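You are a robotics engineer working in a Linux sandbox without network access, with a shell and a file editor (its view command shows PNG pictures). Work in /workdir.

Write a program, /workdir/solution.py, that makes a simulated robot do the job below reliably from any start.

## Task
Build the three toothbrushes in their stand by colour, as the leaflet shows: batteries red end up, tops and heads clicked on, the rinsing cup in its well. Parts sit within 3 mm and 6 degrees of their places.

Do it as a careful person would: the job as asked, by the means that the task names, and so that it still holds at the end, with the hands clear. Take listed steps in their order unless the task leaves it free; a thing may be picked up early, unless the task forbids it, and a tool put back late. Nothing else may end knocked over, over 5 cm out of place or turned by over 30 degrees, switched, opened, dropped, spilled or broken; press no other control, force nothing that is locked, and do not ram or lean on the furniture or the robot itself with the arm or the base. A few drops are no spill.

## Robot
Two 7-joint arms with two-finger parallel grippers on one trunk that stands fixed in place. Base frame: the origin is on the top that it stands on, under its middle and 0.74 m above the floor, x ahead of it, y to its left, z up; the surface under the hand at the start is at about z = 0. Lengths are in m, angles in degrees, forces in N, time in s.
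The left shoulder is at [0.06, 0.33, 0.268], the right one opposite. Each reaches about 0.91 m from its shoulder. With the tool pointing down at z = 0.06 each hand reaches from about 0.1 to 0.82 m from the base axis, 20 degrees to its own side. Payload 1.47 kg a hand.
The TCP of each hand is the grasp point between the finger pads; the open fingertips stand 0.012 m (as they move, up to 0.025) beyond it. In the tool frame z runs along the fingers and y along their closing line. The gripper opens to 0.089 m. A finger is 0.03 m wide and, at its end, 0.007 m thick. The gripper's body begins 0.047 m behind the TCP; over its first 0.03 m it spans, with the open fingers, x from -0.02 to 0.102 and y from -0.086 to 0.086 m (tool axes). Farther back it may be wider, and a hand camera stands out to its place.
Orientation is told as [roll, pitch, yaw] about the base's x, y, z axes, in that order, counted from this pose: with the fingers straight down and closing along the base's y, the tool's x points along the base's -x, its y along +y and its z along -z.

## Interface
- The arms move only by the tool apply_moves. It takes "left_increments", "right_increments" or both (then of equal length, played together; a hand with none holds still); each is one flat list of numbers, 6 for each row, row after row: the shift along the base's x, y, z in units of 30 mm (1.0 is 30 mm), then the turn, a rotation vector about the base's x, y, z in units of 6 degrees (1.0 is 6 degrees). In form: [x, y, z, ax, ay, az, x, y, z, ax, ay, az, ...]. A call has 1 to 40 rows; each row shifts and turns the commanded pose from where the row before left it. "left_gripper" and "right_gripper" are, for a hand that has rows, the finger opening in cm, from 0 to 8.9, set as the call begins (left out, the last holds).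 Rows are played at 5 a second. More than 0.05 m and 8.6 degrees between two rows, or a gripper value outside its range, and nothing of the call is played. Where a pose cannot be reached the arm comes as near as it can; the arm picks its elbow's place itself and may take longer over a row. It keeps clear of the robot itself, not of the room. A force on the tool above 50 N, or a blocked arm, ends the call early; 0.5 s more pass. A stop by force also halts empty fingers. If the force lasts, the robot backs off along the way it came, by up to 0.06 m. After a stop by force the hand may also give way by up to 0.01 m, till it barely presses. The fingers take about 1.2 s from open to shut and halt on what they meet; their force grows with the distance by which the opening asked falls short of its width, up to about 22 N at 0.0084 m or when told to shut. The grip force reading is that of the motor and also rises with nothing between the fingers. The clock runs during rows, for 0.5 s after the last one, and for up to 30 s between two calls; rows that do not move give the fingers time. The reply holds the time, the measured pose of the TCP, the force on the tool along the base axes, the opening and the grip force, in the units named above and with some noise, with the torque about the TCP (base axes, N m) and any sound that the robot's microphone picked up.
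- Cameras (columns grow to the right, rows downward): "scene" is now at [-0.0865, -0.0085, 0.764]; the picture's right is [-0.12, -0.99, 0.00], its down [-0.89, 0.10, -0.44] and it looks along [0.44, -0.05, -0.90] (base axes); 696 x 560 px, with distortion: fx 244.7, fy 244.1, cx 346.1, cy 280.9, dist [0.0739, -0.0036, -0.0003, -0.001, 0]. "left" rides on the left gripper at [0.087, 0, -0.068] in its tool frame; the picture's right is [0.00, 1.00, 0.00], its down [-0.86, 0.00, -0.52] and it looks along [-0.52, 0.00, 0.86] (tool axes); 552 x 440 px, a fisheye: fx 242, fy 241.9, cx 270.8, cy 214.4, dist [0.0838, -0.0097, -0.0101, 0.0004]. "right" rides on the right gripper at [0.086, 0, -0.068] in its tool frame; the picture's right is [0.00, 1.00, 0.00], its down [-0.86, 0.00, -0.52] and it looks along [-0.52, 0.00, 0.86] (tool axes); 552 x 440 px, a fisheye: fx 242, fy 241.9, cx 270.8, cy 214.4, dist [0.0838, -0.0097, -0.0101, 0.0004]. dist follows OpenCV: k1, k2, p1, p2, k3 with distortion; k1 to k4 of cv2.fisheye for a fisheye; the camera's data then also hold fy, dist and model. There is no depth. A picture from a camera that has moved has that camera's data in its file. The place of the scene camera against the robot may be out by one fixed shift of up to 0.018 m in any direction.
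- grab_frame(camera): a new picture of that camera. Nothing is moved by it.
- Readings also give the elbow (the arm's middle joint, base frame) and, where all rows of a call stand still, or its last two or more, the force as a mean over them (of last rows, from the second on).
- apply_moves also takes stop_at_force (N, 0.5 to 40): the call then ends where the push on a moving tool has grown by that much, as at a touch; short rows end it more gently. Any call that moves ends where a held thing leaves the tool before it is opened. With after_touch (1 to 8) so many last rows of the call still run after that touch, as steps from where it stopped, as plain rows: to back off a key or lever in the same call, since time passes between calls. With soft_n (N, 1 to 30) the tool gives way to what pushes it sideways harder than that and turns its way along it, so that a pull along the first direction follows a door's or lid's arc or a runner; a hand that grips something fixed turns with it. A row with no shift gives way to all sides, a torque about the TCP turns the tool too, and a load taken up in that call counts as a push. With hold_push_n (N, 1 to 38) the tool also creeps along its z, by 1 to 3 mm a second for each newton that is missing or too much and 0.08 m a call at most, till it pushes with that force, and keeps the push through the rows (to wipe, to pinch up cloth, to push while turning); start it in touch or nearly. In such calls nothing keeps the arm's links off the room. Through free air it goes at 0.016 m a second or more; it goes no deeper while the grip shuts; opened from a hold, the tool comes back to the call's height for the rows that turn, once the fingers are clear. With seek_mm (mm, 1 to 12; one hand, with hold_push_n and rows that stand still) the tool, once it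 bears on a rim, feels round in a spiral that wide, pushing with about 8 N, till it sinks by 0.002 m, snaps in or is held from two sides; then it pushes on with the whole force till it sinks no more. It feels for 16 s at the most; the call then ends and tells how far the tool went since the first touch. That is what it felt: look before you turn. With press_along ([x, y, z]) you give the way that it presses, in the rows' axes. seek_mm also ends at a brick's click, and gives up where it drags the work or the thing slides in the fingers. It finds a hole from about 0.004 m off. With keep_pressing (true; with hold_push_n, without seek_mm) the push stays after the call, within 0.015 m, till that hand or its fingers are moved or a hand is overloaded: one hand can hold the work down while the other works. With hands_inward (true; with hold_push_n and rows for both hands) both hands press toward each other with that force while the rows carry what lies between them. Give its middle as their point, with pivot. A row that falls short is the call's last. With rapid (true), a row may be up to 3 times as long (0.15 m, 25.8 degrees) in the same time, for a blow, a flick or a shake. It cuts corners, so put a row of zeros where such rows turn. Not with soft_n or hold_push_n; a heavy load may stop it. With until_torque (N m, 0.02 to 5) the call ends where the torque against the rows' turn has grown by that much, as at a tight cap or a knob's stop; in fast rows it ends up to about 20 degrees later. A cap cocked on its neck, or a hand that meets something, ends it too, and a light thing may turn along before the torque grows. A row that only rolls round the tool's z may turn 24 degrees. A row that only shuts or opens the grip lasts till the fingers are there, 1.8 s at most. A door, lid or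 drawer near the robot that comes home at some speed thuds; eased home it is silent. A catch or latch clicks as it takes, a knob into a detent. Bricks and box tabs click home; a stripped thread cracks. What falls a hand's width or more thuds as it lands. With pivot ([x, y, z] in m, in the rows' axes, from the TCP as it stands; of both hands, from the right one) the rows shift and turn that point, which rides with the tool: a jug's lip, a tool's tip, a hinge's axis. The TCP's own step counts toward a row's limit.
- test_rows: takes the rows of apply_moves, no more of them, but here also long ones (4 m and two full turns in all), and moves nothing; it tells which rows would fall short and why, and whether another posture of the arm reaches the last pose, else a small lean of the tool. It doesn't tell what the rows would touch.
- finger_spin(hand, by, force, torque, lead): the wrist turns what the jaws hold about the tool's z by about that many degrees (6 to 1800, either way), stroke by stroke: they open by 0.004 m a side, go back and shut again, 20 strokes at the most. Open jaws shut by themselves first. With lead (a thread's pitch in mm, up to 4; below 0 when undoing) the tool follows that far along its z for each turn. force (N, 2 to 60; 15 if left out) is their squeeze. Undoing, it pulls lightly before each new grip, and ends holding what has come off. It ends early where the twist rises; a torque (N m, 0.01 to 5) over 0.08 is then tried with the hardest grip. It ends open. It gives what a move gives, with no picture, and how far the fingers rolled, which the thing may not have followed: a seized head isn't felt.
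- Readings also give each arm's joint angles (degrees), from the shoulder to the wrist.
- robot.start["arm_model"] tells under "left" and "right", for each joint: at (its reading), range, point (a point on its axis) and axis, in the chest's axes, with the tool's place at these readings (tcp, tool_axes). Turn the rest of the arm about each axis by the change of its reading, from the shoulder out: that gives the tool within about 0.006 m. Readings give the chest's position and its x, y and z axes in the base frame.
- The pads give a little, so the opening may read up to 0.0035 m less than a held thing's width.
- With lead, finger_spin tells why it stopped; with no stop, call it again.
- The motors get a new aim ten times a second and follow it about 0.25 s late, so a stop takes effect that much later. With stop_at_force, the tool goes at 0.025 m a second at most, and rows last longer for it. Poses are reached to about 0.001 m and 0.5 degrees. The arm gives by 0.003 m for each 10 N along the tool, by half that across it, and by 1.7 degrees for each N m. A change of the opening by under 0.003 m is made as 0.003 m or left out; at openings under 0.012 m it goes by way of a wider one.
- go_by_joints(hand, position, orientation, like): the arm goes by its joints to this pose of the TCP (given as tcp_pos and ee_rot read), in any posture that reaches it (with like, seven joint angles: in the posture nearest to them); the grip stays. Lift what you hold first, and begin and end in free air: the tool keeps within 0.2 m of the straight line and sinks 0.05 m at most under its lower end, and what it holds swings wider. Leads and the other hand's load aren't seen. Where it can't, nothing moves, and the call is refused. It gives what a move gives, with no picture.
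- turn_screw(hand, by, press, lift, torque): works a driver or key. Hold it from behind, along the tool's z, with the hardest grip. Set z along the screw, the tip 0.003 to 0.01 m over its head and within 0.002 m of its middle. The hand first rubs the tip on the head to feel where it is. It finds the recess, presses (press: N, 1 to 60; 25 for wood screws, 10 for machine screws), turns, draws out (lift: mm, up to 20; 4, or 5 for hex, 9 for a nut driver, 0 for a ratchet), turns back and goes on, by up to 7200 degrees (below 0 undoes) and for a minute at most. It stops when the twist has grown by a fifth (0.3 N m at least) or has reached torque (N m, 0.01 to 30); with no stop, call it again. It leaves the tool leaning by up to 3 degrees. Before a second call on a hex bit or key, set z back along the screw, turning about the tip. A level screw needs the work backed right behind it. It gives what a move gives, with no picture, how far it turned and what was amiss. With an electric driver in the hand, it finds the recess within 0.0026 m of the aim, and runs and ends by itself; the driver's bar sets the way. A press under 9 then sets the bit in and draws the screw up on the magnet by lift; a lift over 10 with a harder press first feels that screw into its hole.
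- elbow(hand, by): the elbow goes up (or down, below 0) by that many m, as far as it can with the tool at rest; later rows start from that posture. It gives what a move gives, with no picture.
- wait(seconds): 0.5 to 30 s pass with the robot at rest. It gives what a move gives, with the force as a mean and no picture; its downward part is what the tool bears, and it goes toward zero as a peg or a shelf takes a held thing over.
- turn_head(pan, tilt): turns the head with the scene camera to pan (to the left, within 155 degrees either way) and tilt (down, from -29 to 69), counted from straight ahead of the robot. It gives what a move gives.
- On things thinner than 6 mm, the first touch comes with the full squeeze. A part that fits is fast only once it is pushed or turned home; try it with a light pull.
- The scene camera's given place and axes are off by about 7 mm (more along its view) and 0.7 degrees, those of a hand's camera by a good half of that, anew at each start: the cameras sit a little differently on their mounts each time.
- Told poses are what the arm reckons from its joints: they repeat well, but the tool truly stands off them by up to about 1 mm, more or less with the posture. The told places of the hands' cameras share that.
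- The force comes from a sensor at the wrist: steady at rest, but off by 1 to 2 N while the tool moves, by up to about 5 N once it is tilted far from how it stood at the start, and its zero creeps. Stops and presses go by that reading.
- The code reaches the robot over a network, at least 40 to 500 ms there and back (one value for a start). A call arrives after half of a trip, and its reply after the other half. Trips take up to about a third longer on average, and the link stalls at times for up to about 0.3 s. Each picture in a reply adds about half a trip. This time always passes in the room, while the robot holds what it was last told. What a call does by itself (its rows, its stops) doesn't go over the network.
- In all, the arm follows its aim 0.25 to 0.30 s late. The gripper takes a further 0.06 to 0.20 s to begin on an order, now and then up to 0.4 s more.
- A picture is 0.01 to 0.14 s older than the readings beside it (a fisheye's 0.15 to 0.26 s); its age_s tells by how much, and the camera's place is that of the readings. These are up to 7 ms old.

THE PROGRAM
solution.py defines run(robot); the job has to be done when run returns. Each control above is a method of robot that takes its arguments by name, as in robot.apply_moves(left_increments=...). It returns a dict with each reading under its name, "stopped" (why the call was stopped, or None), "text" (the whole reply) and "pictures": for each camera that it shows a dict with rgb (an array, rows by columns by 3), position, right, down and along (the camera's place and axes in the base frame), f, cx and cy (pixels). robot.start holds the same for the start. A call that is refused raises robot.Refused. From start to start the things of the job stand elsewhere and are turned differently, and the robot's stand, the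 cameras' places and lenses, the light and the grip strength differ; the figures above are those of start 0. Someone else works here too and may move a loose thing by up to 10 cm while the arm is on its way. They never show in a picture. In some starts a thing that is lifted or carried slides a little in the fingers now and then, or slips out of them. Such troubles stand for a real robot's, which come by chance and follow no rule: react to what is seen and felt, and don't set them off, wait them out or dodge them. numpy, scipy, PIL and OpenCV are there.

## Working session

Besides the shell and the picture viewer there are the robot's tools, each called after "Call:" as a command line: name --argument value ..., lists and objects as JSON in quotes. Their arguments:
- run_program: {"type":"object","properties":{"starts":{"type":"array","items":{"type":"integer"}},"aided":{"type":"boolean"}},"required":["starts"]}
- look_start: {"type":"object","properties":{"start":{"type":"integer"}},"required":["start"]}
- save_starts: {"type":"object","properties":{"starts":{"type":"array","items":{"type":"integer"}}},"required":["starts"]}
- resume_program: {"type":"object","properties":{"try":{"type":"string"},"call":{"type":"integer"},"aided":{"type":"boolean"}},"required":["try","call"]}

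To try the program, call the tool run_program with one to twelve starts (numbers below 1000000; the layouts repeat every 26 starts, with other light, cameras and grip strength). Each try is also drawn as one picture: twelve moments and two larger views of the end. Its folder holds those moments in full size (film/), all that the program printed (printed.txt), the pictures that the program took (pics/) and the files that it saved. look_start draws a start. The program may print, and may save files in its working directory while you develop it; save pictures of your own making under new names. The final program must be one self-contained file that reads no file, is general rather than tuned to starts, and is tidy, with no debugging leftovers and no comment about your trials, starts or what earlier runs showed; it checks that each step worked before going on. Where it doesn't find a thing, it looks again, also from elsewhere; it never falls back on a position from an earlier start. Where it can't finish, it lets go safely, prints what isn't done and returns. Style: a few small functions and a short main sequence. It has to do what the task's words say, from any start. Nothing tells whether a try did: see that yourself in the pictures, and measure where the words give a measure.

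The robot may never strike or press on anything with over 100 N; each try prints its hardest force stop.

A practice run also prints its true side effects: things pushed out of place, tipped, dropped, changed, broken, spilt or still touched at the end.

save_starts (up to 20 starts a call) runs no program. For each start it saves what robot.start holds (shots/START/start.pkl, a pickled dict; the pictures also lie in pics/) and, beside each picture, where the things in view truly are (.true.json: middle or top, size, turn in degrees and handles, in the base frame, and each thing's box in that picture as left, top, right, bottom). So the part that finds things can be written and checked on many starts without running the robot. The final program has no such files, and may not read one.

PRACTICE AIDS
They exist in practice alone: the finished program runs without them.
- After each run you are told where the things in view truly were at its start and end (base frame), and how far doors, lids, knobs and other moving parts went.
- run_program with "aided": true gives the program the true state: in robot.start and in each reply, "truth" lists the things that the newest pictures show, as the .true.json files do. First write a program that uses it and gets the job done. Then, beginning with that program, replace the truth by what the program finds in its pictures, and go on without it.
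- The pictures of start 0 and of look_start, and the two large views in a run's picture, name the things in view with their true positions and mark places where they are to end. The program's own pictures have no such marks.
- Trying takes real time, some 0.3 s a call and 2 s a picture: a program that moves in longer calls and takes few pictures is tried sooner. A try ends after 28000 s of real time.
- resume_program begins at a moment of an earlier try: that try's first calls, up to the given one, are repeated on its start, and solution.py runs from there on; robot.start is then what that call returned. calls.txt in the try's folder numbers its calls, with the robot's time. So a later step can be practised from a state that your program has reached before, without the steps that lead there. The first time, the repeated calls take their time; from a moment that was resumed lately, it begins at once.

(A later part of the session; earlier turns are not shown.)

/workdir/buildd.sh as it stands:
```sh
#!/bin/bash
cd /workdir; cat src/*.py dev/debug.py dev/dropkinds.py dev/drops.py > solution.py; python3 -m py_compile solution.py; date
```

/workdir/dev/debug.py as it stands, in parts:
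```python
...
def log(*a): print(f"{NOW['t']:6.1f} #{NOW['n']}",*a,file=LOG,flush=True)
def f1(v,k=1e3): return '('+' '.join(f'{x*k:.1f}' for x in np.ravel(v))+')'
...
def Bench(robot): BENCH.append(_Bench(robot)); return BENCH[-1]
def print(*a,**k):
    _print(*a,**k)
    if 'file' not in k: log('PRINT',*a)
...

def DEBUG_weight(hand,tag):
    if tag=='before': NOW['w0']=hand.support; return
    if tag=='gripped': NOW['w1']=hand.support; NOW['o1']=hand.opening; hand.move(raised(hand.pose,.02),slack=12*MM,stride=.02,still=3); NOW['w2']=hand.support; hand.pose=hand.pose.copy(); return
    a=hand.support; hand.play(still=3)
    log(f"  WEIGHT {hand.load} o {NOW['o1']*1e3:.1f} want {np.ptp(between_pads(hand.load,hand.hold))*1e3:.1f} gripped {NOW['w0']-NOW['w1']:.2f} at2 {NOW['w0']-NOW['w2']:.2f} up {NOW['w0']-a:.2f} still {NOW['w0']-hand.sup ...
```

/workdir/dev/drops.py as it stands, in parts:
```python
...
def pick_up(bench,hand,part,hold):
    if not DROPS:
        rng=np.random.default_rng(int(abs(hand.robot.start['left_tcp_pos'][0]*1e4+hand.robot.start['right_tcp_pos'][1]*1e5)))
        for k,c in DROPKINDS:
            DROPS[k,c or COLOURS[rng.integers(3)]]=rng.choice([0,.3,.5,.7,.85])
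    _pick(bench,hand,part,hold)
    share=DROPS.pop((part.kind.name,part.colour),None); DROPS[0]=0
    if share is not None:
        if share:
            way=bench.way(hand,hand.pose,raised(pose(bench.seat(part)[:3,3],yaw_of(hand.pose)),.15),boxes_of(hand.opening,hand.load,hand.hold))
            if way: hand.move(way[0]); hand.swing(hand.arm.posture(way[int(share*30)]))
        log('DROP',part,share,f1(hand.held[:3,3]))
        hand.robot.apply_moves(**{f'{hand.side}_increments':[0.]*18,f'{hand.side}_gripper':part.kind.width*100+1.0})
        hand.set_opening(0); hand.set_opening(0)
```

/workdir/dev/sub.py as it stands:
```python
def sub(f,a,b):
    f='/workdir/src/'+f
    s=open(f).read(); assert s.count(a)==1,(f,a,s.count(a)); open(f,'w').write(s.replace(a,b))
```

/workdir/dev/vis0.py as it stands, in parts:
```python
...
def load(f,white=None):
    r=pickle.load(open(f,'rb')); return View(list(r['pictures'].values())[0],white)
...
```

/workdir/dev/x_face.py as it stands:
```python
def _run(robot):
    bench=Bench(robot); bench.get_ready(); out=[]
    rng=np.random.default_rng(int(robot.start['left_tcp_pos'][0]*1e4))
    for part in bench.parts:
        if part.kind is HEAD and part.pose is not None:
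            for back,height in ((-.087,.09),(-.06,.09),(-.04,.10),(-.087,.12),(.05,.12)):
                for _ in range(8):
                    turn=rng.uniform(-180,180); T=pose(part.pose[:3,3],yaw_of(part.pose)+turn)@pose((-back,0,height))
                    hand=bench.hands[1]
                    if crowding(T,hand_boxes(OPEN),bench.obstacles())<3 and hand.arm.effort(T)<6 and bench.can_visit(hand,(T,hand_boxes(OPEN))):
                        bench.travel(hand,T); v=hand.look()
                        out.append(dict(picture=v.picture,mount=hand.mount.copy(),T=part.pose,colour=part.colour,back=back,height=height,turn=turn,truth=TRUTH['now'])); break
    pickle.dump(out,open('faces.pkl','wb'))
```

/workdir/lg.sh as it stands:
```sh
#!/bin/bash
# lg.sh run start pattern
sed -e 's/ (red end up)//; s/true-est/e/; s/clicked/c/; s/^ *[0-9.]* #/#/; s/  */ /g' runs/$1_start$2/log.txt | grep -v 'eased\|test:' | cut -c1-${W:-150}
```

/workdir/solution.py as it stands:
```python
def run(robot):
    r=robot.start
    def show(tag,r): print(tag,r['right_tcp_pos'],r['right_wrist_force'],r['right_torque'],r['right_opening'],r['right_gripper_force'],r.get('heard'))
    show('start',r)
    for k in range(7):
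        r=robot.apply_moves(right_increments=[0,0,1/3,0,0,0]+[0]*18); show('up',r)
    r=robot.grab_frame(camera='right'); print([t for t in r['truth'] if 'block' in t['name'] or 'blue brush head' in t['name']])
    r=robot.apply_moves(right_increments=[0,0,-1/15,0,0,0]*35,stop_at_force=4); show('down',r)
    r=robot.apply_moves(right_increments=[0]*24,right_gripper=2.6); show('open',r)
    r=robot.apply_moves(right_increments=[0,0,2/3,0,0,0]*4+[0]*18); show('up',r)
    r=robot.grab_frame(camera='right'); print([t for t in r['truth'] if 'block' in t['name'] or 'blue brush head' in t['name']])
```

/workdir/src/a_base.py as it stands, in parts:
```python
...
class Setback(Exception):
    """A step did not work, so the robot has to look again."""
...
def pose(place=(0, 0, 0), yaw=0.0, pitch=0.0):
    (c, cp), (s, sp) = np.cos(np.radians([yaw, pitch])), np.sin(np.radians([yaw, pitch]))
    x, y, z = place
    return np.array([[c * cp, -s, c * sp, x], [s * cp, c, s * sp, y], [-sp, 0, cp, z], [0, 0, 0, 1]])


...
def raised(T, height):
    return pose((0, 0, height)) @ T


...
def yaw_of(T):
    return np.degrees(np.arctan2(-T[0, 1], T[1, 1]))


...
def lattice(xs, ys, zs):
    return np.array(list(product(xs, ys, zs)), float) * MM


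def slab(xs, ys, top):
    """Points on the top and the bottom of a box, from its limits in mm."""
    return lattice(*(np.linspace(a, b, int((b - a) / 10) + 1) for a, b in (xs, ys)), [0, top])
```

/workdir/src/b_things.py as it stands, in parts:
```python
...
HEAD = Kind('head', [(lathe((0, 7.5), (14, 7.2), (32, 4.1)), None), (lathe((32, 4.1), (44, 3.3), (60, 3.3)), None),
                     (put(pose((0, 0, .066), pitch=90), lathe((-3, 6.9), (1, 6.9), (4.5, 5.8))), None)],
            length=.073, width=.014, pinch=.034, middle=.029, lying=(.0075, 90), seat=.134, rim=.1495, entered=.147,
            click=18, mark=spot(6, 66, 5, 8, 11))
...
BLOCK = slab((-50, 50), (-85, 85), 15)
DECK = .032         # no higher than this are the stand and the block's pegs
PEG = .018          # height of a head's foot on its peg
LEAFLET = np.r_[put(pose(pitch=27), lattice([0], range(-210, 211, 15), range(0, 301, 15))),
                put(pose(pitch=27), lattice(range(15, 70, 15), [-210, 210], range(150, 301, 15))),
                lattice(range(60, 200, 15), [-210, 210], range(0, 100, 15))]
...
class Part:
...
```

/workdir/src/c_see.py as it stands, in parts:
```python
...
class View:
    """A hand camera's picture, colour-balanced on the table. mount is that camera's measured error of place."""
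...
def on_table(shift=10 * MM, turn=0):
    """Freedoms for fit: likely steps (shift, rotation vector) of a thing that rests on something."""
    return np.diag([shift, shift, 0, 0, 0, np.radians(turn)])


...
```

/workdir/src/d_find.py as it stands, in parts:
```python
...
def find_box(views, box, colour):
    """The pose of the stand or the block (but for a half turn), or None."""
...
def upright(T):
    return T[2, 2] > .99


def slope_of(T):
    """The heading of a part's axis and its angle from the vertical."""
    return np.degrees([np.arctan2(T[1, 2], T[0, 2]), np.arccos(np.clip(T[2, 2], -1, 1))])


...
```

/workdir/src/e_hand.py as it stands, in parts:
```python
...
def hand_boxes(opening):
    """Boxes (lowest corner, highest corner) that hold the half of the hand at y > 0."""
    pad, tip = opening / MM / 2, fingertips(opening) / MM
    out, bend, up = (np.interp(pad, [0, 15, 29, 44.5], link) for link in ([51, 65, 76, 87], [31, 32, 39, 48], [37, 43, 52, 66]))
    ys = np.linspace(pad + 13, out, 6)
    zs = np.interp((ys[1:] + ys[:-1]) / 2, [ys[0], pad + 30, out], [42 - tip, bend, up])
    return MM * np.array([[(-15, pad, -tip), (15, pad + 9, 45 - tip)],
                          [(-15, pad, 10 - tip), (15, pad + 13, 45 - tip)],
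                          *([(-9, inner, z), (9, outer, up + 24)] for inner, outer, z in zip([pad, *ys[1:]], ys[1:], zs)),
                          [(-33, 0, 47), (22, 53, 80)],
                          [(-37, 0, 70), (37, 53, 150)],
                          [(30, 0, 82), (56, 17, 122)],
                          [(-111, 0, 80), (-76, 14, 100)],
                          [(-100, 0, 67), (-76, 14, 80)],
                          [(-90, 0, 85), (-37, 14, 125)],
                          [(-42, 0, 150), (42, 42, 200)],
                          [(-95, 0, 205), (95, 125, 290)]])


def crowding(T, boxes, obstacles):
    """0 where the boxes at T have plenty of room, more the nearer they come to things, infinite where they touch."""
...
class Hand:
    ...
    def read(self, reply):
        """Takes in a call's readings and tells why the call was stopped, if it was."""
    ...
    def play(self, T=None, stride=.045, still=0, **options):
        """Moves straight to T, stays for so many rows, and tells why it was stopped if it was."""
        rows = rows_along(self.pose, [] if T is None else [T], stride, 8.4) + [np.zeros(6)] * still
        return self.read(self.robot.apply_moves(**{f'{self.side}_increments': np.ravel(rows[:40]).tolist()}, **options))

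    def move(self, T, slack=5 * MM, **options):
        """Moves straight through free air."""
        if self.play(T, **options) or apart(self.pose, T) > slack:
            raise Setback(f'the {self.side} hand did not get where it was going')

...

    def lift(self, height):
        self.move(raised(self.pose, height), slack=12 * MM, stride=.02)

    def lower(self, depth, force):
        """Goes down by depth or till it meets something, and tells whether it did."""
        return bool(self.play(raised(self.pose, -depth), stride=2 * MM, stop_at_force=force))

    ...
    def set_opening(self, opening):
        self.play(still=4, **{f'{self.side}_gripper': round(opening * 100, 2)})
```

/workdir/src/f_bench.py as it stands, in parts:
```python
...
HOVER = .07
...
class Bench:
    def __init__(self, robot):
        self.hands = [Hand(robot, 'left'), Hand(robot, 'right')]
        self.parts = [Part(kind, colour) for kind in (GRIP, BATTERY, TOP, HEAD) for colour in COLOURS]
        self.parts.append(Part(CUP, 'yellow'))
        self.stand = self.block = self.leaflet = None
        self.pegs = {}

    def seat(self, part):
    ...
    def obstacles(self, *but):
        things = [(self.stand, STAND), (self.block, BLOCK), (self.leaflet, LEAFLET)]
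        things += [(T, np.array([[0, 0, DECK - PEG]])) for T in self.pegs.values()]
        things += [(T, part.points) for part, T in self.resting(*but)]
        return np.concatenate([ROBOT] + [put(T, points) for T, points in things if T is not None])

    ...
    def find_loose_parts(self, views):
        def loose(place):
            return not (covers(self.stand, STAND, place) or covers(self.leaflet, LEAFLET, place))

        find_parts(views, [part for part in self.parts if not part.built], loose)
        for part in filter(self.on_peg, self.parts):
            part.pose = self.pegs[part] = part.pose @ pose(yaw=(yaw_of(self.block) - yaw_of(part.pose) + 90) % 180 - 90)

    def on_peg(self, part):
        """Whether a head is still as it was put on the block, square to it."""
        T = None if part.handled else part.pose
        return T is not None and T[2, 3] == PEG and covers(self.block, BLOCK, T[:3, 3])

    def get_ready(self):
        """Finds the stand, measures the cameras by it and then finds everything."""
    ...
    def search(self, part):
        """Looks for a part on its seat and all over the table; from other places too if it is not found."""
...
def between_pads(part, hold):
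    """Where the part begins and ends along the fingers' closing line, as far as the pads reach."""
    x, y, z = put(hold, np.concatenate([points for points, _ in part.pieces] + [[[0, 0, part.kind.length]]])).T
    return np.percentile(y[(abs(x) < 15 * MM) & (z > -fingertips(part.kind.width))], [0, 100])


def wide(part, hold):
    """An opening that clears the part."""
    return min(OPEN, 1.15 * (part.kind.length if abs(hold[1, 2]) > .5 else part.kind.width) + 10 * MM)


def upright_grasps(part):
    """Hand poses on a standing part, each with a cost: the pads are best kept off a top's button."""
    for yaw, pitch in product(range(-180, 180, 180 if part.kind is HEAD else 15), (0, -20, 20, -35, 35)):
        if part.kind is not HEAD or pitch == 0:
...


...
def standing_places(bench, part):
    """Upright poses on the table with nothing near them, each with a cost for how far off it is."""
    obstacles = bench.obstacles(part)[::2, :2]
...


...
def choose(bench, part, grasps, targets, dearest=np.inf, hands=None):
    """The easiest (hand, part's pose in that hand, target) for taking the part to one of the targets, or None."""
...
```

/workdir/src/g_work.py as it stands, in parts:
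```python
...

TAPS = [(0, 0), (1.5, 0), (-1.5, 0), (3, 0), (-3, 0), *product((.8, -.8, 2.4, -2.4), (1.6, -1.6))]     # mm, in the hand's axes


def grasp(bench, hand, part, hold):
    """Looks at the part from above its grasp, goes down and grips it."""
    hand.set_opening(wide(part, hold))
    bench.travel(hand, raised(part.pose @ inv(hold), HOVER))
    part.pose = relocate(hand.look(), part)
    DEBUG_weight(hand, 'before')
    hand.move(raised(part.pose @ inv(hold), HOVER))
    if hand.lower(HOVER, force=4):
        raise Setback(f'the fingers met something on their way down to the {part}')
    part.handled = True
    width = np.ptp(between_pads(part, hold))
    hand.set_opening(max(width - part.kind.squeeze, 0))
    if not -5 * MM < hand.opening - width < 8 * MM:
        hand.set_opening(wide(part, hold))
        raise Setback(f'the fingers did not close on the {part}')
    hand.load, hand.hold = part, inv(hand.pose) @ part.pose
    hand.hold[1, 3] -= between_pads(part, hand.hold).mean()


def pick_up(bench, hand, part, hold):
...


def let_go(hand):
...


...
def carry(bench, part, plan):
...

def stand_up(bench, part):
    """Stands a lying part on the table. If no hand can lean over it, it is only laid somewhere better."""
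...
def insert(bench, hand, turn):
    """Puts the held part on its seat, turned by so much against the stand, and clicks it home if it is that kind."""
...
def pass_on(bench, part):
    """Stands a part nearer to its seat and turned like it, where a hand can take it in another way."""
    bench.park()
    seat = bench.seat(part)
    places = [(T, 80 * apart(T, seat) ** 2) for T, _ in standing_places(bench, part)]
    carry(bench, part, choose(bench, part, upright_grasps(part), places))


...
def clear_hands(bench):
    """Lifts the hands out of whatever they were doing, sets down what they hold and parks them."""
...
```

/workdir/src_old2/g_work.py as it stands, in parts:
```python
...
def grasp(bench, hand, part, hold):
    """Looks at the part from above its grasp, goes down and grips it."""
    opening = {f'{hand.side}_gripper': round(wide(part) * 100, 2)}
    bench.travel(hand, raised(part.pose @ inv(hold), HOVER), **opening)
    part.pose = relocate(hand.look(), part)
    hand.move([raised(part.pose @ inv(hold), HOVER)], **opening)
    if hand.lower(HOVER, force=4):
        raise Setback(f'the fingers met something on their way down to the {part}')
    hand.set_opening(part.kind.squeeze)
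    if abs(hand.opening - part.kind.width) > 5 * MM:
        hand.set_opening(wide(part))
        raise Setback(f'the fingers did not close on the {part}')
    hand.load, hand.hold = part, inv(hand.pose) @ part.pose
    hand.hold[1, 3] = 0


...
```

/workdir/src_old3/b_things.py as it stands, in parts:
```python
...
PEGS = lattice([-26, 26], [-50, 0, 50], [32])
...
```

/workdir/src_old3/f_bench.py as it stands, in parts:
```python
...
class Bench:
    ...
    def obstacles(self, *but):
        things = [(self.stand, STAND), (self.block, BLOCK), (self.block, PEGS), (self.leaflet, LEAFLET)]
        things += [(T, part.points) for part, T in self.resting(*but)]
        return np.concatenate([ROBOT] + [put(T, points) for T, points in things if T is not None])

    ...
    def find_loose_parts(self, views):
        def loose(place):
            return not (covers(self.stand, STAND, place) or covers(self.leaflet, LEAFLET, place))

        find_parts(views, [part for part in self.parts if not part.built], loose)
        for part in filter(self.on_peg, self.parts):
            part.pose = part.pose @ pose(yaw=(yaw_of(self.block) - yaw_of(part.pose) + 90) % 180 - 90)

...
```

```bash
cd /workdir/dev && python3 - <<'EOF'
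from sub import sub
sub('b_things.py','''DECK = .032 ''','''PEGS = lattice([-26, 26], [-50, 0, 50], [18, 25, 32])       # along both sides of the block, as its half turn is not known
DECK = .032 ''')
sub('e_hand.py','''    """Boxes (lowest corner, highest corner) that hold the half of the hand at y > 0."""''',
'''    """Boxes (lowest corner, highest corner) that hold the half of the hand at y > 0, and the way that its pad closes."""''')
sub('e_hand.py','''[[(-15, pad, -tip), (15, pad + 9, 45 - tip)],''','''[[(-15, pad - 8, -tip), (15, pad + 9, 45 - tip)],''')
sub('f_bench.py','''        self.pegs = {}
''','')
sub('f_bench.py','''(self.block, BLOCK), (self.leaflet, LEAFLET)]
        things += [(T, np.array([[0, 0, DECK - PEG]])) for T in self.pegs.values()]
''','''(self.block, BLOCK), (self.block, PEGS), (self.leaflet, LEAFLET)]
''')
sub('f_bench.py','''            part.pose = self.pegs[part] = part.pose @''','''            part.pose = part.pose @''')
sub('e_hand.py','''    def lift(self, height):
        self.move(raised(self.pose, height), slack=12 * MM, stride=.02)
''','''    def lift(self, height, still=0):
        self.move(raised(self.pose, height), slack=12 * MM, stride=.02, still=still)
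''')
sub('g_work.py','''    """Looks at the part from above its grasp, goes down and grips it."""''','''    """Looks at the part from above its grasp, goes down and grips it. Gives what the empty hand read as its support."""''')
sub('g_work.py','''    DEBUG_weight(hand, 'before')
    hand.move(raised(part.pose @ inv(hold), HOVER))
''','''    hand.move(raised(part.pose @ inv(hold), HOVER), still=5)
    unloaded = hand.support
''')
sub('g_work.py','''    hand.hold[1, 3] -= between_pads(part, hand.hold).mean()
''','''    hand.hold[1, 3] -= between_pads(part, hand.hold).mean()
    return unloaded
''')
sub('g_work.py','''    grasp(bench, hand, part, hold)
    part.clicked = False
    DEBUG_weight(hand, 'gripped')
    hand.lift(HOVER)
    DEBUG_weight(hand, 'lifted')
''','''    unloaded = grasp(bench, hand, part, hold)
    part.clicked = False
    hand.lift(HOVER, still=5)
    DEBUG_weight(hand, unloaded)
    if unloaded - hand.support > HEAVIEST:
        hand.lower(HOVER, force=4)
        let_go(hand)
        raise Setback(f'something else came up with the {part}')
''')
sub('g_work.py','''TAPS = [''','''HEAVIEST = 1.5      # no part weighs as many newtons
TAPS = [''')
s=open('debug.py').read(); s=s[:s.index('def DEBUG_weight')]
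s+='''def DEBUG_weight(hand,u): log(f"  WEIGHT {hand.load} o {hand.opening*1e3:.1f} w {u-hand.support:.2f}")\n'''
open('debug.py','w').write(s)
EOF
grep -n "pegs" ../src/*.py
cat > x_block.py <<'EOF'

# ---- experiment: heads let fall over the block, then stood up again
def _run(robot):
    bench=Bench(robot); bench.get_ready()
    rng=np.random.default_rng(int(abs(robot.start['left_tcp_pos'][0]*1e4+robot.start['right_tcp_pos'][1]*1e5)))
    heads=[p for p in bench.parts if p.kind is HEAD]; rng.shuffle(heads)
    def block(): return [(t['centre'],t['yaw']) for t in TRUTH.get('now',[]) if 'block' in t['name']]
    todo=[]
    for part in heads:
        try:
            if bench.on_peg(part):
                hand,hold,T=choose(bench,part,upright_grasps(part),standing_places(bench,part))
                try:
                    pick_up(bench,hand,part,hold)
                    hand.move(pose((*rng.normal(0,.004,2),-rng.uniform(.02,.05)))@hand.pose)
                    hand.robot.apply_moves(**{f'{hand.side}_increments':[0.]*18,f'{hand.side}_gripper':2.4}); hand.load=None
                    hand.play(still=3)
                except Setback as e: print('real:',e)
            part.lost=True; todo.append(part)
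        except Exception as e: print('setup',repr(e)); continue
        for p in list(todo)*2:
            if p not in todo: continue
            try:
                clear_hands(bench); bench.search(p); log('  AT',p,f1(put(inv(bench.block),p.pose[:3,3])),f1(slope_of(p.pose),1),block())
                for _ in range(4):
                    if upright(p.pose): todo.remove(p); break
                    stand_up(bench,p)
            except Setback as e: print(e)
    for p in list(todo)*2:
        if p not in todo: continue
        try:
            clear_hands(bench); bench.search(p); log('  AT',p,f1(put(inv(bench.block),p.pose[:3,3])),f1(slope_of(p.pose),1),block())
            for _ in range(4):
                if upright(p.pose): todo.remove(p); break
                stand_up(bench,p)
        except Setback as e: print(e)
    clear_hands(bench); print('left lying:',[str(p) for p in todo])
EOF
cd ..; cat src/*.py dev/debug.py dev/x_block.py > solution.py; python3 -m py_compile solution.py
```

```text
../src/b_things.py:53:DECK = .032         # no higher than this are the stand and the block's pegs
```

Call:
run_program --starts '[2023,2003,2006,2014,2015,2020]' --aided true

```text
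start 2023: the program ran to its end; ended at 647 s after 334 calls; force stops 0; side effects: none; picture: runs/048_start2023/film.png
truly, at the start (base frame, m): toothbrush stand middle [0.235, -0.046, 0.015], turned 106.0 degrees; rinsing cup middle [0.264, -0.375, 0.041], turned 64.0 degrees; blue brush grip middle [0.428, 0.286, 0.037], turned 15.0 degrees; battery middle [0.375, -0.126, 0.025], turned -95.0 degrees; pink brush grip middle [0.487, 0.164, 0.037], turned 138.0 degrees; battery middle [0.388, -0.027, 0.025], turned 152.0 degrees; green brush grip middle [0.308, 0.388, 0.037], turned 119.0 degrees; battery middle [0.364, 0.081, 0.025], turned -160.0 degrees; blue motor top middle [0.415, 0.169, 0.037], turned -50.0 degrees; blue brush head middle [0.473, -0.304, 0.054], turned -98.0 degrees; pink motor top middle [0.452, 0.073, 0.014], turned -145.0 degrees; pink brush head middle [0.466, -0.354, 0.054], turned -98.0 degrees; green motor top middle [0.324, 0.237, 0.014], turned 1.0 degrees; green brush head middle [0.48, -0.255, 0.054], turned -98.0 degrees; leaflet middle [0.639, -0.028, 0.133], turned -85.0 degrees; parts block middle [0.447, -0.301, 0.016], turned -98.0 degrees
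truly, at the end (base frame, m): toothbrush stand middle [0.235, -0.046, 0.015], turned 106.0 degrees; rinsing cup middle [0.264, -0.375, 0.041], turned 64.0 degrees; blue brush grip middle [0.428, 0.286, 0.037], turned 15.0 degrees; battery middle [0.375, -0.126, 0.025], turned -95.0 degrees; pink brush grip middle [0.487, 0.164, 0.037], turned 138.0 degrees; battery middle [0.388, -0.027, 0.025], turned 152.0 degrees; green brush grip middle [0.308, 0.388, 0.037], turned 119.0 degrees; battery middle [0.364, 0.081, 0.025], turned -160.0 degrees; blue motor top middle [0.415, 0.169, 0.037], turned -50.0 degrees; blue brush head middle [0.639, -0.321, 0.036], turned -27.0 degrees; pink motor top middle [0.452, 0.073, 0.014], turned -145.0 degrees; pink brush head middle [0.559, -0.437, 0.036], turned -146.0 degrees; green motor top middle [0.324, 0.237, 0.014], turned 1.0 degrees; green brush head middle [0.479, -0.256, 0.054], turned -105.0 degrees; parts block middle [0.446, -0.302, 0.016], turned -98.0 degrees
left lying: []

start 2003: the program ran to its end; ended at 1078 s after 533 calls; force stops 0; side effects: none; picture: runs/048_start2003/film.png
truly, at the start (base frame, m): toothbrush stand middle [0.25, -0.072, 0.015], turned -79.0 degrees; rinsing cup middle [0.293, -0.472, 0.041], turned -76.0 degrees; blue brush grip middle [0.25, 0.159, 0.037], turned 37.0 degrees; battery middle [0.429, -0.153, 0.025], turned -38.0 degrees; pink brush grip middle [0.367, 0.065, 0.037], turned -101.0 degrees; battery middle [0.211, -0.363, 0.025], turned 109.0 degrees; green brush grip middle [0.363, 0.005, 0.037], turned -125.0 degrees; battery middle [0.139, -0.241, 0.025], turned 173.0 degrees; blue motor top middle [0.27, 0.272, 0.014], turned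 -163.0 degrees; blue brush head middle [0.444, -0.309, 0.054], turned -93.0 degrees; pink motor top middle [0.327, 0.119, 0.014], turned 6.0 degrees; pink brush head middle [0.442, -0.359, 0.054], turned -93.0 degrees; green motor top middle [0.429, 0.208, 0.014], turned 102.0 degrees; green brush head middle [0.447, -0.259, 0.054], turned -93.0 degrees; leaflet middle [0.601, -0.043, 0.133], turned -94.0 degrees; parts block middle [0.418, -0.308, 0.016], turned -93.0 degrees
truly, at the end (base frame, m): toothbrush stand middle [0.25, -0.072, 0.015], turned -79.0 degrees; rinsing cup middle [0.293, -0.472, 0.041], turned -76.0 degrees; blue brush grip middle [0.25, 0.159, 0.037], turned 37.0 degrees; battery middle [0.429, -0.153, 0.025], turned -38.0 degrees; pink brush grip middle [0.367, 0.065, 0.037], turned -101.0 degrees; battery middle [0.211, -0.363, 0.025], turned 109.0 degrees; green brush grip middle [0.363, 0.005, 0.037], turned -125.0 degrees; battery middle [0.139, -0.241, 0.025], turned 173.0 degrees; blue motor top middle [0.27, 0.272, 0.014], turned -163.0 degrees; blue brush head middle [0.518, -0.478, 0.036], turned -155.0 degrees; pink motor top middle [0.327, 0.119, 0.014], turned 6.0 degrees; pink brush head middle [0.399, -0.476, 0.036], turned 177.0 degrees; green motor top middle [0.429, 0.208, 0.014], turned 102.0 degrees; green brush head middle [0.56, -0.362, 0.036], turned 4.0 degrees; parts block middle [0.409, -0.315, 0.016], turned -95.0 degrees
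the fingers did not close on the blue head
the fingers met something on their way down to the blue head
left lying: []

start 2006: the program ran to its end; ended at 1011 s after 504 calls; force stops 0; side effects: none; picture: runs/048_start2006/film.png
truly, at the start (base frame, m): toothbrush stand middle [0.198, -0.062, 0.015], turned 14.0 degrees; rinsing cup middle [0.129, -0.43, 0.041], turned -29.0 degrees; blue brush grip middle [0.223, 0.061, 0.037], turned -29.0 degrees; battery middle [0.532, -0.085, 0.025], turned 5.0 degrees; pink brush grip middle [0.384, 0.004, 0.037], turned -16.0 degrees; battery middle [0.419, -0.346, 0.025], turned -155.0 degrees; green brush grip middle [0.479, 0.204, 0.037], turned 177.0 degrees; battery middle [0.327, -0.202, 0.025], turned -99.0 degrees; blue motor top middle [0.402, 0.274, 0.014], turned 41.0 degrees; blue brush head middle [0.535, -0.282, 0.054], turned -101.0 degrees; pink motor top middle [0.351, 0.079, 0.014], turned -52.0 degrees; pink brush head middle [0.525, -0.331, 0.054], turned -101.0 degrees; green motor top middle [0.3, 0.132, 0.014], turned 106.0 degrees; green brush head middle [0.544, -0.232, 0.054], turned -101.0 degrees; parts block middle [0.509, -0.277, 0.016], turned -101.0 degrees; leaflet middle [0.663, 0.066, 0.133], turned -89.0 degrees
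truly, at the end (base frame, m): toothbrush stand middle [0.198, -0.062, 0.015], turned 14.0 degrees; rinsing cup middle [0.129, -0.43, 0.041], turned -29.0 degrees; blue brush grip middle [0.223, 0.061, 0.037], turned -29.0 degrees; battery middle [0.532, -0.085, 0.025], turned 5.0 degrees; pink brush grip middle [0.384, 0.004, 0.037], turned -16.0 degrees; battery middle [0.419, -0.346, 0.025], turned -155.0 degrees; green brush grip middle [0.479, 0.204, 0.037], turned 177.0 degrees; battery middle [0.327, -0.202, 0.025], turned -99.0 degrees; blue motor top middle [0.402, 0.274, 0.014], turned 41.0 degrees; blue brush head middle [0.36, -0.478, 0.036], turned -178.0 degrees; pink motor top middle [0.351, 0.079, 0.014], turned -52.0 degrees; pink brush head middle [0.519, -0.477, 0.036], turned -178.0 degrees; green motor top middle [0.3, 0.132, 0.014], turned 106.0 degrees; green brush head middle [0.28, -0.282, 0.036], turned -2.0 degrees; parts block middle [0.508, -0.276, 0.016], turned -101.0 degrees
the fingers did not close on the green head
left lying: []

start 2014: the program ran to its end; ended at 415 s after 232 calls; force stops 0; side effects: none; picture: runs/048_start2014/film.png
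truly, at the start (base frame, m): toothbrush stand middle [0.381, -0.057, 0.015], turned 38.0 degrees; rinsing cup middle [0.237, -0.445, 0.041], turned -162.0 degrees; blue brush grip middle [0.223, 0.291, 0.037], turned 79.0 degrees; battery middle [0.175, -0.256, 0.025], turned -58.0 degrees; pink brush grip middle [0.556, 0.252, 0.037], turned 97.0 degrees; battery middle [0.234, -0.333, 0.025], turned 112.0 degrees; green brush grip middle [0.457, 0.23, 0.037], turned 97.0 degrees; battery middle [0.333, -0.267, 0.025], turned 4.0 degrees; blue motor top middle [0.384, 0.359, 0.014], turned 129.0 degrees; blue brush head middle [0.473, -0.31, 0.054], turned -101.0 degrees; pink motor top middle [0.403, 0.165, 0.014], turned 97.0 degrees; pink brush head middle [0.464, -0.359, 0.054], turned -101.0 degrees; green motor top middle [0.293, 0.223, 0.014], turned -51.0 degrees; green brush head middle [0.482, -0.261, 0.054], turned -101.0 degrees; parts block middle [0.447, -0.305, 0.016], turned -101.0 degrees; leaflet middle [0.655, -0.064, 0.133], turned -84.0 degrees
truly, at the end (base frame, m): toothbrush stand middle [0.381, -0.057, 0.015], turned 38.0 degrees; rinsing cup middle [0.237, -0.445, 0.041], turned -162.0 degrees; blue brush grip middle [0.223, 0.291, 0.037], turned 79.0 degrees; battery middle [0.175, -0.256, 0.025], turned -58.0 degrees; pink brush grip middle [0.556, 0.252, 0.037], turned 97.0 degrees; battery middle [0.234, -0.333, 0.025], turned 112.0 degrees; green brush grip middle [0.457, 0.23, 0.037], turned 97.0 degrees; battery middle [0.333, -0.267, 0.025], turned 4.0 degrees; blue motor top middle [0.384, 0.359, 0.014], turned 129.0 degrees; blue brush head middle [0.482, -0.303, 0.054], turned -101.0 degrees; pink motor top middle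 [0.403, 0.165, 0.014], turned 97.0 degrees; pink brush head middle [0.601, -0.361, 0.036], turned 61.0 degrees; green motor top middle [0.293, 0.223, 0.014], turned -51.0 degrees; green brush head middle [0.482, -0.261, 0.054], turned -101.0 degrees; parts block middle [0.447, -0.305, 0.016], turned -101.0 degrees
setup TypeError('cannot unpack non-iterable NoneType object')
left lying: []

start 2015: the program ran to its end; ended at 321 s after 175 calls; force stops 0; side effects: none; picture: runs/048_start2015/film.png
truly, at the start (base frame, m): toothbrush stand middle [0.231, -0.013, 0.015], turned -164.0 degrees; blue brush grip middle [0.384, 0.176, 0.037], turned -74.0 degrees; battery middle [0.187, -0.127, 0.025], turned 129.0 degrees; pink brush grip middle [0.403, 0.328, 0.037], turned 44.0 degrees; battery middle [0.386, -0.47, 0.025], turned 18.0 degrees; green brush grip middle [0.482, -0.125, 0.037], turned -173.0 degrees; battery middle [0.221, -0.389, 0.025], turned -31.0 degrees; blue motor top middle [0.483, 0.259, 0.014], turned 3.0 degrees; blue brush head middle [0.473, -0.287, 0.054], turned -95.0 degrees; pink motor top middle [0.461, 0.077, 0.014], turned -4.0 degrees; pink brush head middle [0.468, -0.337, 0.054], turned -95.0 degrees; green motor top middle [0.297, 0.167, 0.014], turned 62.0 degrees; green brush head middle [0.477, -0.237, 0.054], turned -95.0 degrees; parts block middle [0.447, -0.285, 0.016], turned -95.0 degrees; leaflet middle [0.653, -0.157, 0.133], turned -97.0 degrees
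truly, at the end (base frame, m): toothbrush stand middle [0.231, -0.013, 0.015], turned -164.0 degrees; rinsing cup middle [0.147, -0.463, 0.041], turned -26.0 degrees; blue brush grip middle [0.384, 0.176, 0.037], turned -74.0 degrees; battery middle [0.187, -0.127, 0.025], turned 129.0 degrees; pink brush grip middle [0.403, 0.328, 0.037], turned 44.0 degrees; battery middle [0.386, -0.47, 0.025], turned 18.0 degrees; green brush grip middle [0.482, -0.125, 0.037], turned -173.0 degrees; battery middle [0.221, -0.389, 0.025], turned -31.0 degrees; blue motor top middle [0.483, 0.259, 0.014], turned 3.0 degrees; blue brush head middle [0.472, -0.288, 0.054], turned -95.0 degrees; pink motor top middle [0.461, 0.077, 0.014], turned -4.0 degrees; pink brush head middle [0.468, -0.337, 0.054], turned -94.0 degrees; green motor top middle [0.297, 0.167, 0.014], turned 62.0 degrees; green brush head middle [0.466, -0.242, 0.054], turned -95.0 degrees; parts block middle [0.446, -0.285, 0.016], turned -95.0 degrees
setup TypeError('cannot unpack non-iterable NoneType object')
left lying: []

start 2020: the program ran to its end; ended at 478 s after 260 calls; force stops 0; side effects: none; picture: runs/048_start2020/film.png
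truly, at the start (base frame, m): toothbrush stand middle [0.321, -0.047, 0.015], turned -9.0 degrees; rinsing cup middle [0.219, -0.245, 0.041], turned -141.0 degrees; blue brush grip middle [0.414, 0.352, 0.037], turned 122.0 degrees; battery middle [0.262, -0.338, 0.025], turned 116.0 degrees; pink brush grip middle [0.316, 0.143, 0.037], turned -72.0 degrees; battery middle [0.239, -0.145, 0.025], turned 155.0 degrees; green brush grip middle [0.253, 0.179, 0.037], turned -2.0 degrees; battery middle [0.302, -0.263, 0.025], turned -178.0 degrees; blue motor top middle [0.484, 0.345, 0.014], turned 118.0 degrees; blue brush head middle [0.428, -0.264, 0.054], turned -95.0 degrees; pink motor top middle [0.335, 0.218, 0.014], turned 1.0 degrees; pink brush head middle [0.423, -0.314, 0.054], turned -95.0 degrees; green motor top middle [0.438, 0.172, 0.014], turned 60.0 degrees; green brush head middle [0.432, -0.214, 0.054], turned -95.0 degrees; leaflet middle [0.603, 0.066, 0.133], turned -93.0 degrees; parts block middle [0.401, -0.262, 0.016], turned -95.0 degrees
truly, at the end (base frame, m): toothbrush stand middle [0.321, -0.047, 0.015], turned -9.0 degrees; rinsing cup middle [0.219, -0.245, 0.041], turned -141.0 degrees; blue brush grip middle [0.414, 0.352, 0.037], turned 122.0 degrees; battery middle [0.262, -0.338, 0.025], turned 116.0 degrees; pink brush grip middle [0.316, 0.143, 0.037], turned -72.0 degrees; battery middle [0.239, -0.145, 0.025], turned 155.0 degrees; green brush grip middle [0.253, 0.179, 0.037], turned -2.0 degrees; battery middle [0.302, -0.263, 0.025], turned -178.0 degrees; blue motor top middle [0.484, 0.345, 0.014], turned 118.0 degrees; blue brush head middle [0.426, -0.268, 0.054], turned -92.0 degrees; pink motor top middle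 [0.335, 0.218, 0.014], turned 1.0 degrees; pink brush head middle [0.421, -0.318, 0.054], turned -96.0 degrees; green motor top middle [0.438, 0.172, 0.014], turned 60.0 degrees; green brush head middle [0.522, -0.32, 0.036], turned -150.0 degrees; parts block middle [0.4, -0.265, 0.016], turned -96.0 degrees
left lying: []
```

```bash
cd /workdir && for s in 2023 2003 2006 2014 2015 2020; do echo "== $s"; W=170 ./lg.sh 048 $s | grep -E "AT |PRINT|WEIGHT|PLAN" | cut -c1-150; done
```

```text
== 2023
#79 PLAN blue head right cost 7.6 from (47.5 -30.6 6.2) tw 12 p -0 to (56.0 -40.0 4.4) tw 22 p -0
#88 WEIGHT blue head o 13.2 w 0.20
#142 AT blue head (-40.2 -3.4 29.9) (-19.5 113.8) [([0.446, -0.301, 0.016], -98.0)]
#143 PLAN blue head right cost 5.3 from (52.1 -31.6 4.1) tw 20 p -4 to (56.1 -39.9 3.2) tw 120 p 20
#152 WEIGHT blue head o 13.2 w 0.30
#162 PLAN blue head right cost 3.9 from (55.7 -40.4 3.2) tw 93 p -40 to (62.8 -34.1 3.4) tw -80 p 50
#171 WEIGHT blue head o 10.8 w 0.10
#181 PLAN pink head right cost 1.4 from (46.7 -35.5 6.2) tw 5 p -0 to (56.0 -40.0 4.4) tw -8 p -0
#190 WEIGHT pink head o 13.2 w 0.20
#244 AT pink head (-6.9 34.9 26.2) (-165.3 93.2) [([0.446, -0.301, 0.016], -98.0)]
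#245 PLAN pink head right cost 3.9 from (42.3 -34.5 4.5) tw -18 p 3 to (56.2 -39.7 2.8) tw -68 p -0
#254 WEIGHT pink head o 14.9 w 0.10
#264 PLAN pink head right cost 3.6 from (55.7 -40.4 3.2) tw 93 p -40 to (54.8 -41.9 3.4) tw 71 p 50
#273 WEIGHT pink head o 10.8 w 0.20
#285 PLAN green head right cost 1.5 from (48.2 -25.7 6.2) tw 18 p -0 to (32.0 -24.0 4.4) tw 19 p -0
#294 WEIGHT green head o 13.6 w 0.20
#334 AT green head (-27.9 -49.8 18.0) (0.0 0.0) [([0.446, -0.302, 0.016], -98.0)]
#334 PRINT left lying: []
== 2003
#78 PLAN green head right cost 9.2 from (44.9 -25.9 6.2) tw -167 p -0 to (56.0 -40.0 4.4) tw -98 p -0
#87 WEIGHT green head o 13.7 w 0.00
#173 AT green head (-22.6 -48.6 26.5) (11.9 71.7) [([0.418, -0.307, 0.016], -92.0)]
#174 PLAN green head right cost 6.8 from (48.5 -25.0 6.2) tw -2 p 18 to (56.0 -38.2 2.8) tw 84 p 0
#183 WEIGHT green head o 12.3 w 0.10
#193 PLAN green head right cost 3.7 from (56.0 -36.8 3.1) tw -114 p 50 to (56.0 -38.3 3.7) tw 67 p -40
#202 WEIGHT green head o 12.0 w 0.10
#212 PLAN blue head right cost 7.7 from (44.7 -30.8 6.2) tw 6 p -0 to (44.0 -48.0 4.4) tw 8 p -0
#221 WEIGHT blue head o 13.1 w 0.10
#275 AT blue head (-21.6 1.3 25.6) (-168.0 87.3) [([0.418, -0.307, 0.016], -92.0)]
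#276 PLAN blue head right cost 18.8 from (40.2 -30.0 4.3) tw 97 p 20 to (46.5 -46.9 2.3) tw 50 p 20
#285 PRINT the fingers did not close on the blue head
#335 AT blue head (-23.4 35.8 26.3) (-169.1 94.4) [([0.409, -0.316, 0.016], -95.0)]
#336 PLAN blue head right cost 7.3 from (39.4 -36.0 4.4) tw -17 p 4 to (47.4 -48.4 2.8) tw -50 p -0
#343 PRINT the fingers met something on their way down to the blue head
#344 PLAN pink head right cost 2.5 from (43.3 -36.7 6.2) tw -1 p -0 to (44.0 -48.0 4.4) tw 8 p -0
#354 WEIGHT pink head o 13.7 w 0.10
#407 AT blue head (-23.4 34.0 26.2) (-168.1 93.5) [([0.409, -0.315, 0.016], -95.0)]
#408 PLAN blue head right cost 4.2 from (40.4 -35.6 4.5) tw -17 p 3 to (52.2 -43.7 2.8) tw -73 p 0
#417 WEIGHT blue head o 14.8 w 0.20
#427 PLAN blue head right cost 3.8 from (51.7 -44.4 3.2) tw 86 p -40 to (50.8 -45.9 3.4) tw 66 p 50
#436 WEIGHT blue head o 11.6 w 0.20
#494 AT pink head (-42.8 126.9 7.9) (-178.4 93.2) [([0.409, -0.315, 0.016], -95.0)]
#495 PLAN pink head right cost 3.2 from (42.6 -44.5 2.8) tw -20 p 3 to (45.2 -51.3 2.8) tw -55 p 0
#504 WEIGHT pink head o 14.8 w 0.40
#514 PLAN pink head right cost 4.0 from (43.6 -52.3 3.2) tw 101 p -40 to (40.0 -45.6 3.4) tw 101 p 50
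#523 WEIGHT pink head o 11.2 w 0.10
#533 PRINT left lying: []
== 2006
#79 PLAN green head right cost 7.6 from (54.6 -23.2 6.2) tw 22 p -0 to (40.0 -16.0 4.4) tw 27 p -0
#88 WEIGHT green head o 13.5 w -0.20
#142 AT green head (-9.3 -36.5 25.5) (158.1 91.6) [([0.509, -0.276, 0.016], -101.0)]
#143 PLAN green head right cost 6.1 from (51.1 -23.6 4.6) tw -146 p -2 to (39.3 -17.2 2.8) tw -35 p 0
#152 WEIGHT green head o 14.5 w 0.20
#162 PLAN green head right cost 3.9 from (40.3 -15.6 3.2) tw -24 p -40 to (28.0 -30.4 3.4) tw -127 p 50
#172 PRINT the fingers did not close on the green head
#226 AT green head (88.4 -91.4 7.5) (59.5 90.0) [([0.509, -0.276, 0.016], -101.0)]
#227 PLAN green head right cost 1.9 from (45.2 -14.8 2.8) tw -35 p -0 to (39.8 -16.3 2.8) tw -34 p -0
#236 WEIGHT green head o 14.7 w 0.30
#246 PLAN green head right cost 3.9 from (40.3 -15.6 3.2) tw -24 p -40 to (28.0 -30.4 3.4) tw -127 p 50
#256 WEIGHT green head o 10.5 w 0.20
#267 PLAN blue head right cost 7.7 from (53.7 -28.1 6.2) tw 16 p -0 to (48.0 -44.0 4.4) tw 15 p -0
#276 WEIGHT blue head o 13.2 w 0.20
#363 AT blue head (-43.7 1.9 27.6) (-41.4 111.2) [([0.509, -0.276, 0.016], -101.0)]
#364 PLAN blue head right cost 6.0 from (59.6 -32.4 3.1) tw 42 p -1 to (46.8 -46.1 3.2) tw 113 p 20
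#373 WEIGHT blue head o 13.2 w 0.20
#383 PLAN blue head right cost 3.8 from (47.7 -44.4 3.2) tw 83 p -40 to (36.0 -45.6 3.4) tw 102 p 50
#392 WEIGHT blue head o 10.7 w 0.20
#403 PLAN pink head right cost 1.5 from (52.6 -32.9 6.2) tw 11 p -0 to (48.0 -44.0 4.4) tw 15 p -0
#412 WEIGHT pink head o 13.2 w 0.20
#465 AT pink head (-40.2 51.1 29.3) (3.9 110.2) [([0.508, -0.276, 0.016], -101.0)]
#466 PLAN pink head right cost 3.6 from (56.3 -33.2 4.6) tw -4 p -0 to (48.6 -43.0 3.2) tw 117 p 20
#475 WEIGHT pink head o 14.7 w 0.20
#485 PLAN pink head right cost 3.6 from (47.7 -44.4 3.2) tw 83 p -40 to (52.0 -45.6 3.4) tw 98 p 50
#494 WEIGHT pink head o 10.7 w 0.70
#504 PRINT left lying: []
== 2014
#80 PLAN blue head right cost 7.5 from (47.4 -31.0 6.2) tw 14 p -0 to (56.0 -40.0 4.4) tw 22 p -0
#89 WEIGHT blue head o 13.6 w 0.30
#129 AT blue head (-34.8 -8.6 18.0) (0.0 0.0) [([0.447, -0.305, 0.016], -101.0)]
#130 PLAN pink head right cost 4.4 from (46.4 -35.9 6.2) tw 7 p -0 to (56.0 -40.0 4.4) tw -8 p -0
#139 WEIGHT pink head o 13.6 w 0.10
#193 AT pink head (-26.0 16.5 26.0) (144.0 90.8) [([0.447, -0.305, 0.016], -101.0)]
#194 PLAN pink head right cost 6.9 from (43.5 -30.1 5.0) tw 63 p 41 to (59.4 -42.9 3.2) tw 65 p 40
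#203 WEIGHT pink head o 9.2 w 0.40
#213 PLAN pink head right cost 4.2 from (59.7 -43.6 3.2) tw -116 p -40 to (58.8 -38.1 3.4) tw -86 p 50
#222 WEIGHT pink head o 11.6 w 0.60
#232 PRINT setup TypeError('cannot unpack non-iterable NoneType object')
#232 PRINT left lying: []
== 2015
#78 PLAN green head right cost 7.5 from (48.0 -23.9 6.2) tw 17 p -0 to (32.0 -24.0 4.4) tw 19 p -0
#87 WEIGHT green head o 13.7 w 0.10
#126 AT green head (-17.8 -45.4 18.0) (0.0 0.0) [([0.446, -0.285, 0.016], -95.0)]
#127 PLAN pink head right cost 7.8 from (46.9 -33.8 6.2) tw 4 p -0 to (48.0 -48.0 4.4) tw 10 p -0
#136 WEIGHT pink head o 13.3 w 0.20
#175 AT pink head (-27.2 49.0 18.0) (0.0 0.0) [([0.446, -0.285, 0.016], -95.0)]
#175 PRINT setup TypeError('cannot unpack non-iterable NoneType object')
#175 PRINT left lying: []
== 2020
#78 PLAN pink head right cost 7.8 from (42.3 -31.6 6.2) tw 8 p -0 to (52.0 -36.0 4.4) tw -4 p -0
#87 WEIGHT pink head o 12.8 w -0.10
#127 AT pink head (-27.0 48.7 18.0) (0.0 0.0) [([0.401, -0.263, 0.016], -95.0)]
#128 PLAN green head right cost 7.5 from (43.2 -21.8 6.2) tw 22 p -0 to (56.0 -28.0 4.4) tw 36 p -0
#137 WEIGHT green head o 13.1 w 0.00
#191 AT green head (-28.5 -50.2 26.8) (179.8 29.1) [([0.401, -0.264, 0.016], -95.0)]
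#192 PLAN green head right cost 3.3 from (43.3 -22.0 7.1) tw 16 p -6 to (53.1 -33.9 3.8) tw 46 p -35
#201 WEIGHT green head o 12.1 w 0.20
#211 PLAN blue head right cost 7.7 from (42.7 -26.8 6.2) tw 15 p -0 to (44.0 -44.0 4.4) tw 14 p -0
#220 WEIGHT blue head o 13.1 w 0.50
#260 AT blue head (-27.6 -0.6 18.0) (0.0 0.0) [([0.4, -0.265, 0.016], -96.0)]
#260 PRINT left lying: []
```

```bash
cd /workdir && cat src/*.py | grep -v DEBUG_ > dev/cur.py && cat > dev/t48.py <<'EOF'
import sys,json,glob,pickle,numpy as np
sys.path.insert(0,'/workdir/dev')
from PIL import Image
import cur as S
TR={2023:(.447,-.301,-98),2003:(.418,-.308,-93),2006:(.509,-.277,-101),2014:(.447,-.305,-101),2015:(.447,-.285,-95),2020:(.401,-.262,-95)}
for s,(x,y,a) in TR.items():
    d=f'runs/048_start{s}'; M=pickle.load(open(d+'/record.pkl','rb'))['mounts']
    fs=sorted(glob.glob(d+'/pics/*_[lr]*.png'),key=lambda f:int(f.split('/')[-1].split('_')[0]))[2:10]
    V=[]
    for f in fs:
        p=json.load(open(f[:-4]+'.json')); p['rgb']=np.array(Image.open(f).convert('RGB'))
        V.append(S.View(p,M['left' if 'left' in f else 'right'].copy()))
    out=[]
    for top in (15,18):
        B=S.slab((-50,50),(-85,85),top)
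        T=S.find_box(V,B,'wood'); _,m=S.fit(V,[(B,'wood')],T,S.on_table(turn=3),reaches=(2,))
        out.append(f'{top}: {np.round((T[:2,3]-[x,y])*1e3,1)} {(S.yaw_of(T)-a)%180-90:.1f} m {m:.2f}')
    print(s,*out)
# room between neighbouring heads
for up in (0,.015):
  for gap in (50,48,46,44,42,40,38,36,34,32):
    h=S.Part(S.HEAD,'blue',S.pose((.4,0,.018)))
    obs=np.r_[S.put(S.pose((.4,gap*1e-3,.018)),h.points),S.put(S.pose((.4-.026,0,0)),np.r_[S.PEGS,S.BLOCK])]
    g=next(S.upright_grasps(h))[0]
    print(up,gap,round(S.crowding(S.raised(g,up),S.hand_boxes(S.wide(h,S.pose())),obs),1),end=' | ')
  print()
EOF
python3 dev/t48.py
```

```text
2023 15: [ 0.6 -1. ] -0.2 m 0.68 18: [ 0.4 -1.3] -0.3 m 0.59
2003 15: [1.3 0.6] 0.3 m 0.76 18: [1.1 0.6] 0.3 m 0.69
2006 15: [0.6 1. ] 0.6 m 0.69 18: [0.4 0.8] 0.6 m 0.63
2014 15: [-0.5  0.4] 0.3 m 0.78 18: [-0.7  0.4] 0.4 m 0.71
2015 15: [ 0.7 -1.7] -0.1 m 0.73 18: [ 0.5 -1.7] -0.1 m 0.67
2020 15: [-1.  -2.8] -0.3 m 0.70 18: [-1.2 -2.5] -0.2 m 0.64
0 50 7.1 | 0 48 8.0 | 0 46 inf | 0 44 inf | 0 42 inf | 0 40 inf | 0 38 inf | 0 36 inf | 0 34 inf | 0 32 inf | 
0.015 50 0.6 | 0.015 48 0.9 | 0.015 46 1.2 | 0.015 44 1.7 | 0.015 42 2.3 | 0.015 40 3.0 | 0.015 38 3.8 | 0.015 36 4.7 | 0.015 34 inf | 0.015 32 inf | 
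```

```bash
cd /workdir/dev && python3 - <<'EOF'
from sub import sub
sub('g_work.py','''    carry(bench, part, choose(bench, part, upright_grasps(part), places))
''','''    plan = choose(bench, part, upright_grasps(part), places)
    if plan is None and part.kind is HEAD:      # taken by its crown, it leaves room for a close neighbour
        plan = choose(bench, part, [(raised(T, .015), cost) for T, cost in upright_grasps(part)], places)
    carry(bench, part, plan)
''')
EOF
cat > x_block2.py <<'EOF'

# ---- experiment: the usual job, but heads fall over the block once each
_pick=pick_up; DONE=set()
def pick_up(bench,hand,part,hold):
    pegged=bench.on_peg(part)
    _pick(bench,hand,part,hold)
    if pegged and part not in DONE:
        DONE.add(part)
        s=hand.robot.start; rng=np.random.default_rng(len(DONE)+int(abs(s['left_tcp_pos'][0]*1e4+s['right_tcp_pos'][1]*1e5)))
        if len(DONE)==1:
            side=rng.choice([-1,1])*rng.uniform(.009,.012)
            hand.move(raised(hand.pose@pose((rng.uniform(-.004,.004),side,0)),-.066))
        else:
            hand.move(pose((*rng.normal(0,.003,2),-rng.uniform(0,.05)))@hand.pose)
        log('DROP',part)
        hand.robot.apply_moves(**{f'{hand.side}_increments':[0.]*18,f'{hand.side}_gripper':2.0})
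        hand.robot.apply_moves(**{f'{hand.side}_increments':[0,0,.7,0,0,0]*4})
        hand.set_opening(0); hand.set_opening(0)
EOF
cd ..; cat src/*.py dev/debug.py dev/x_block2.py > solution.py; python3 -m py_compile solution.py
```

```text
(no output)
```

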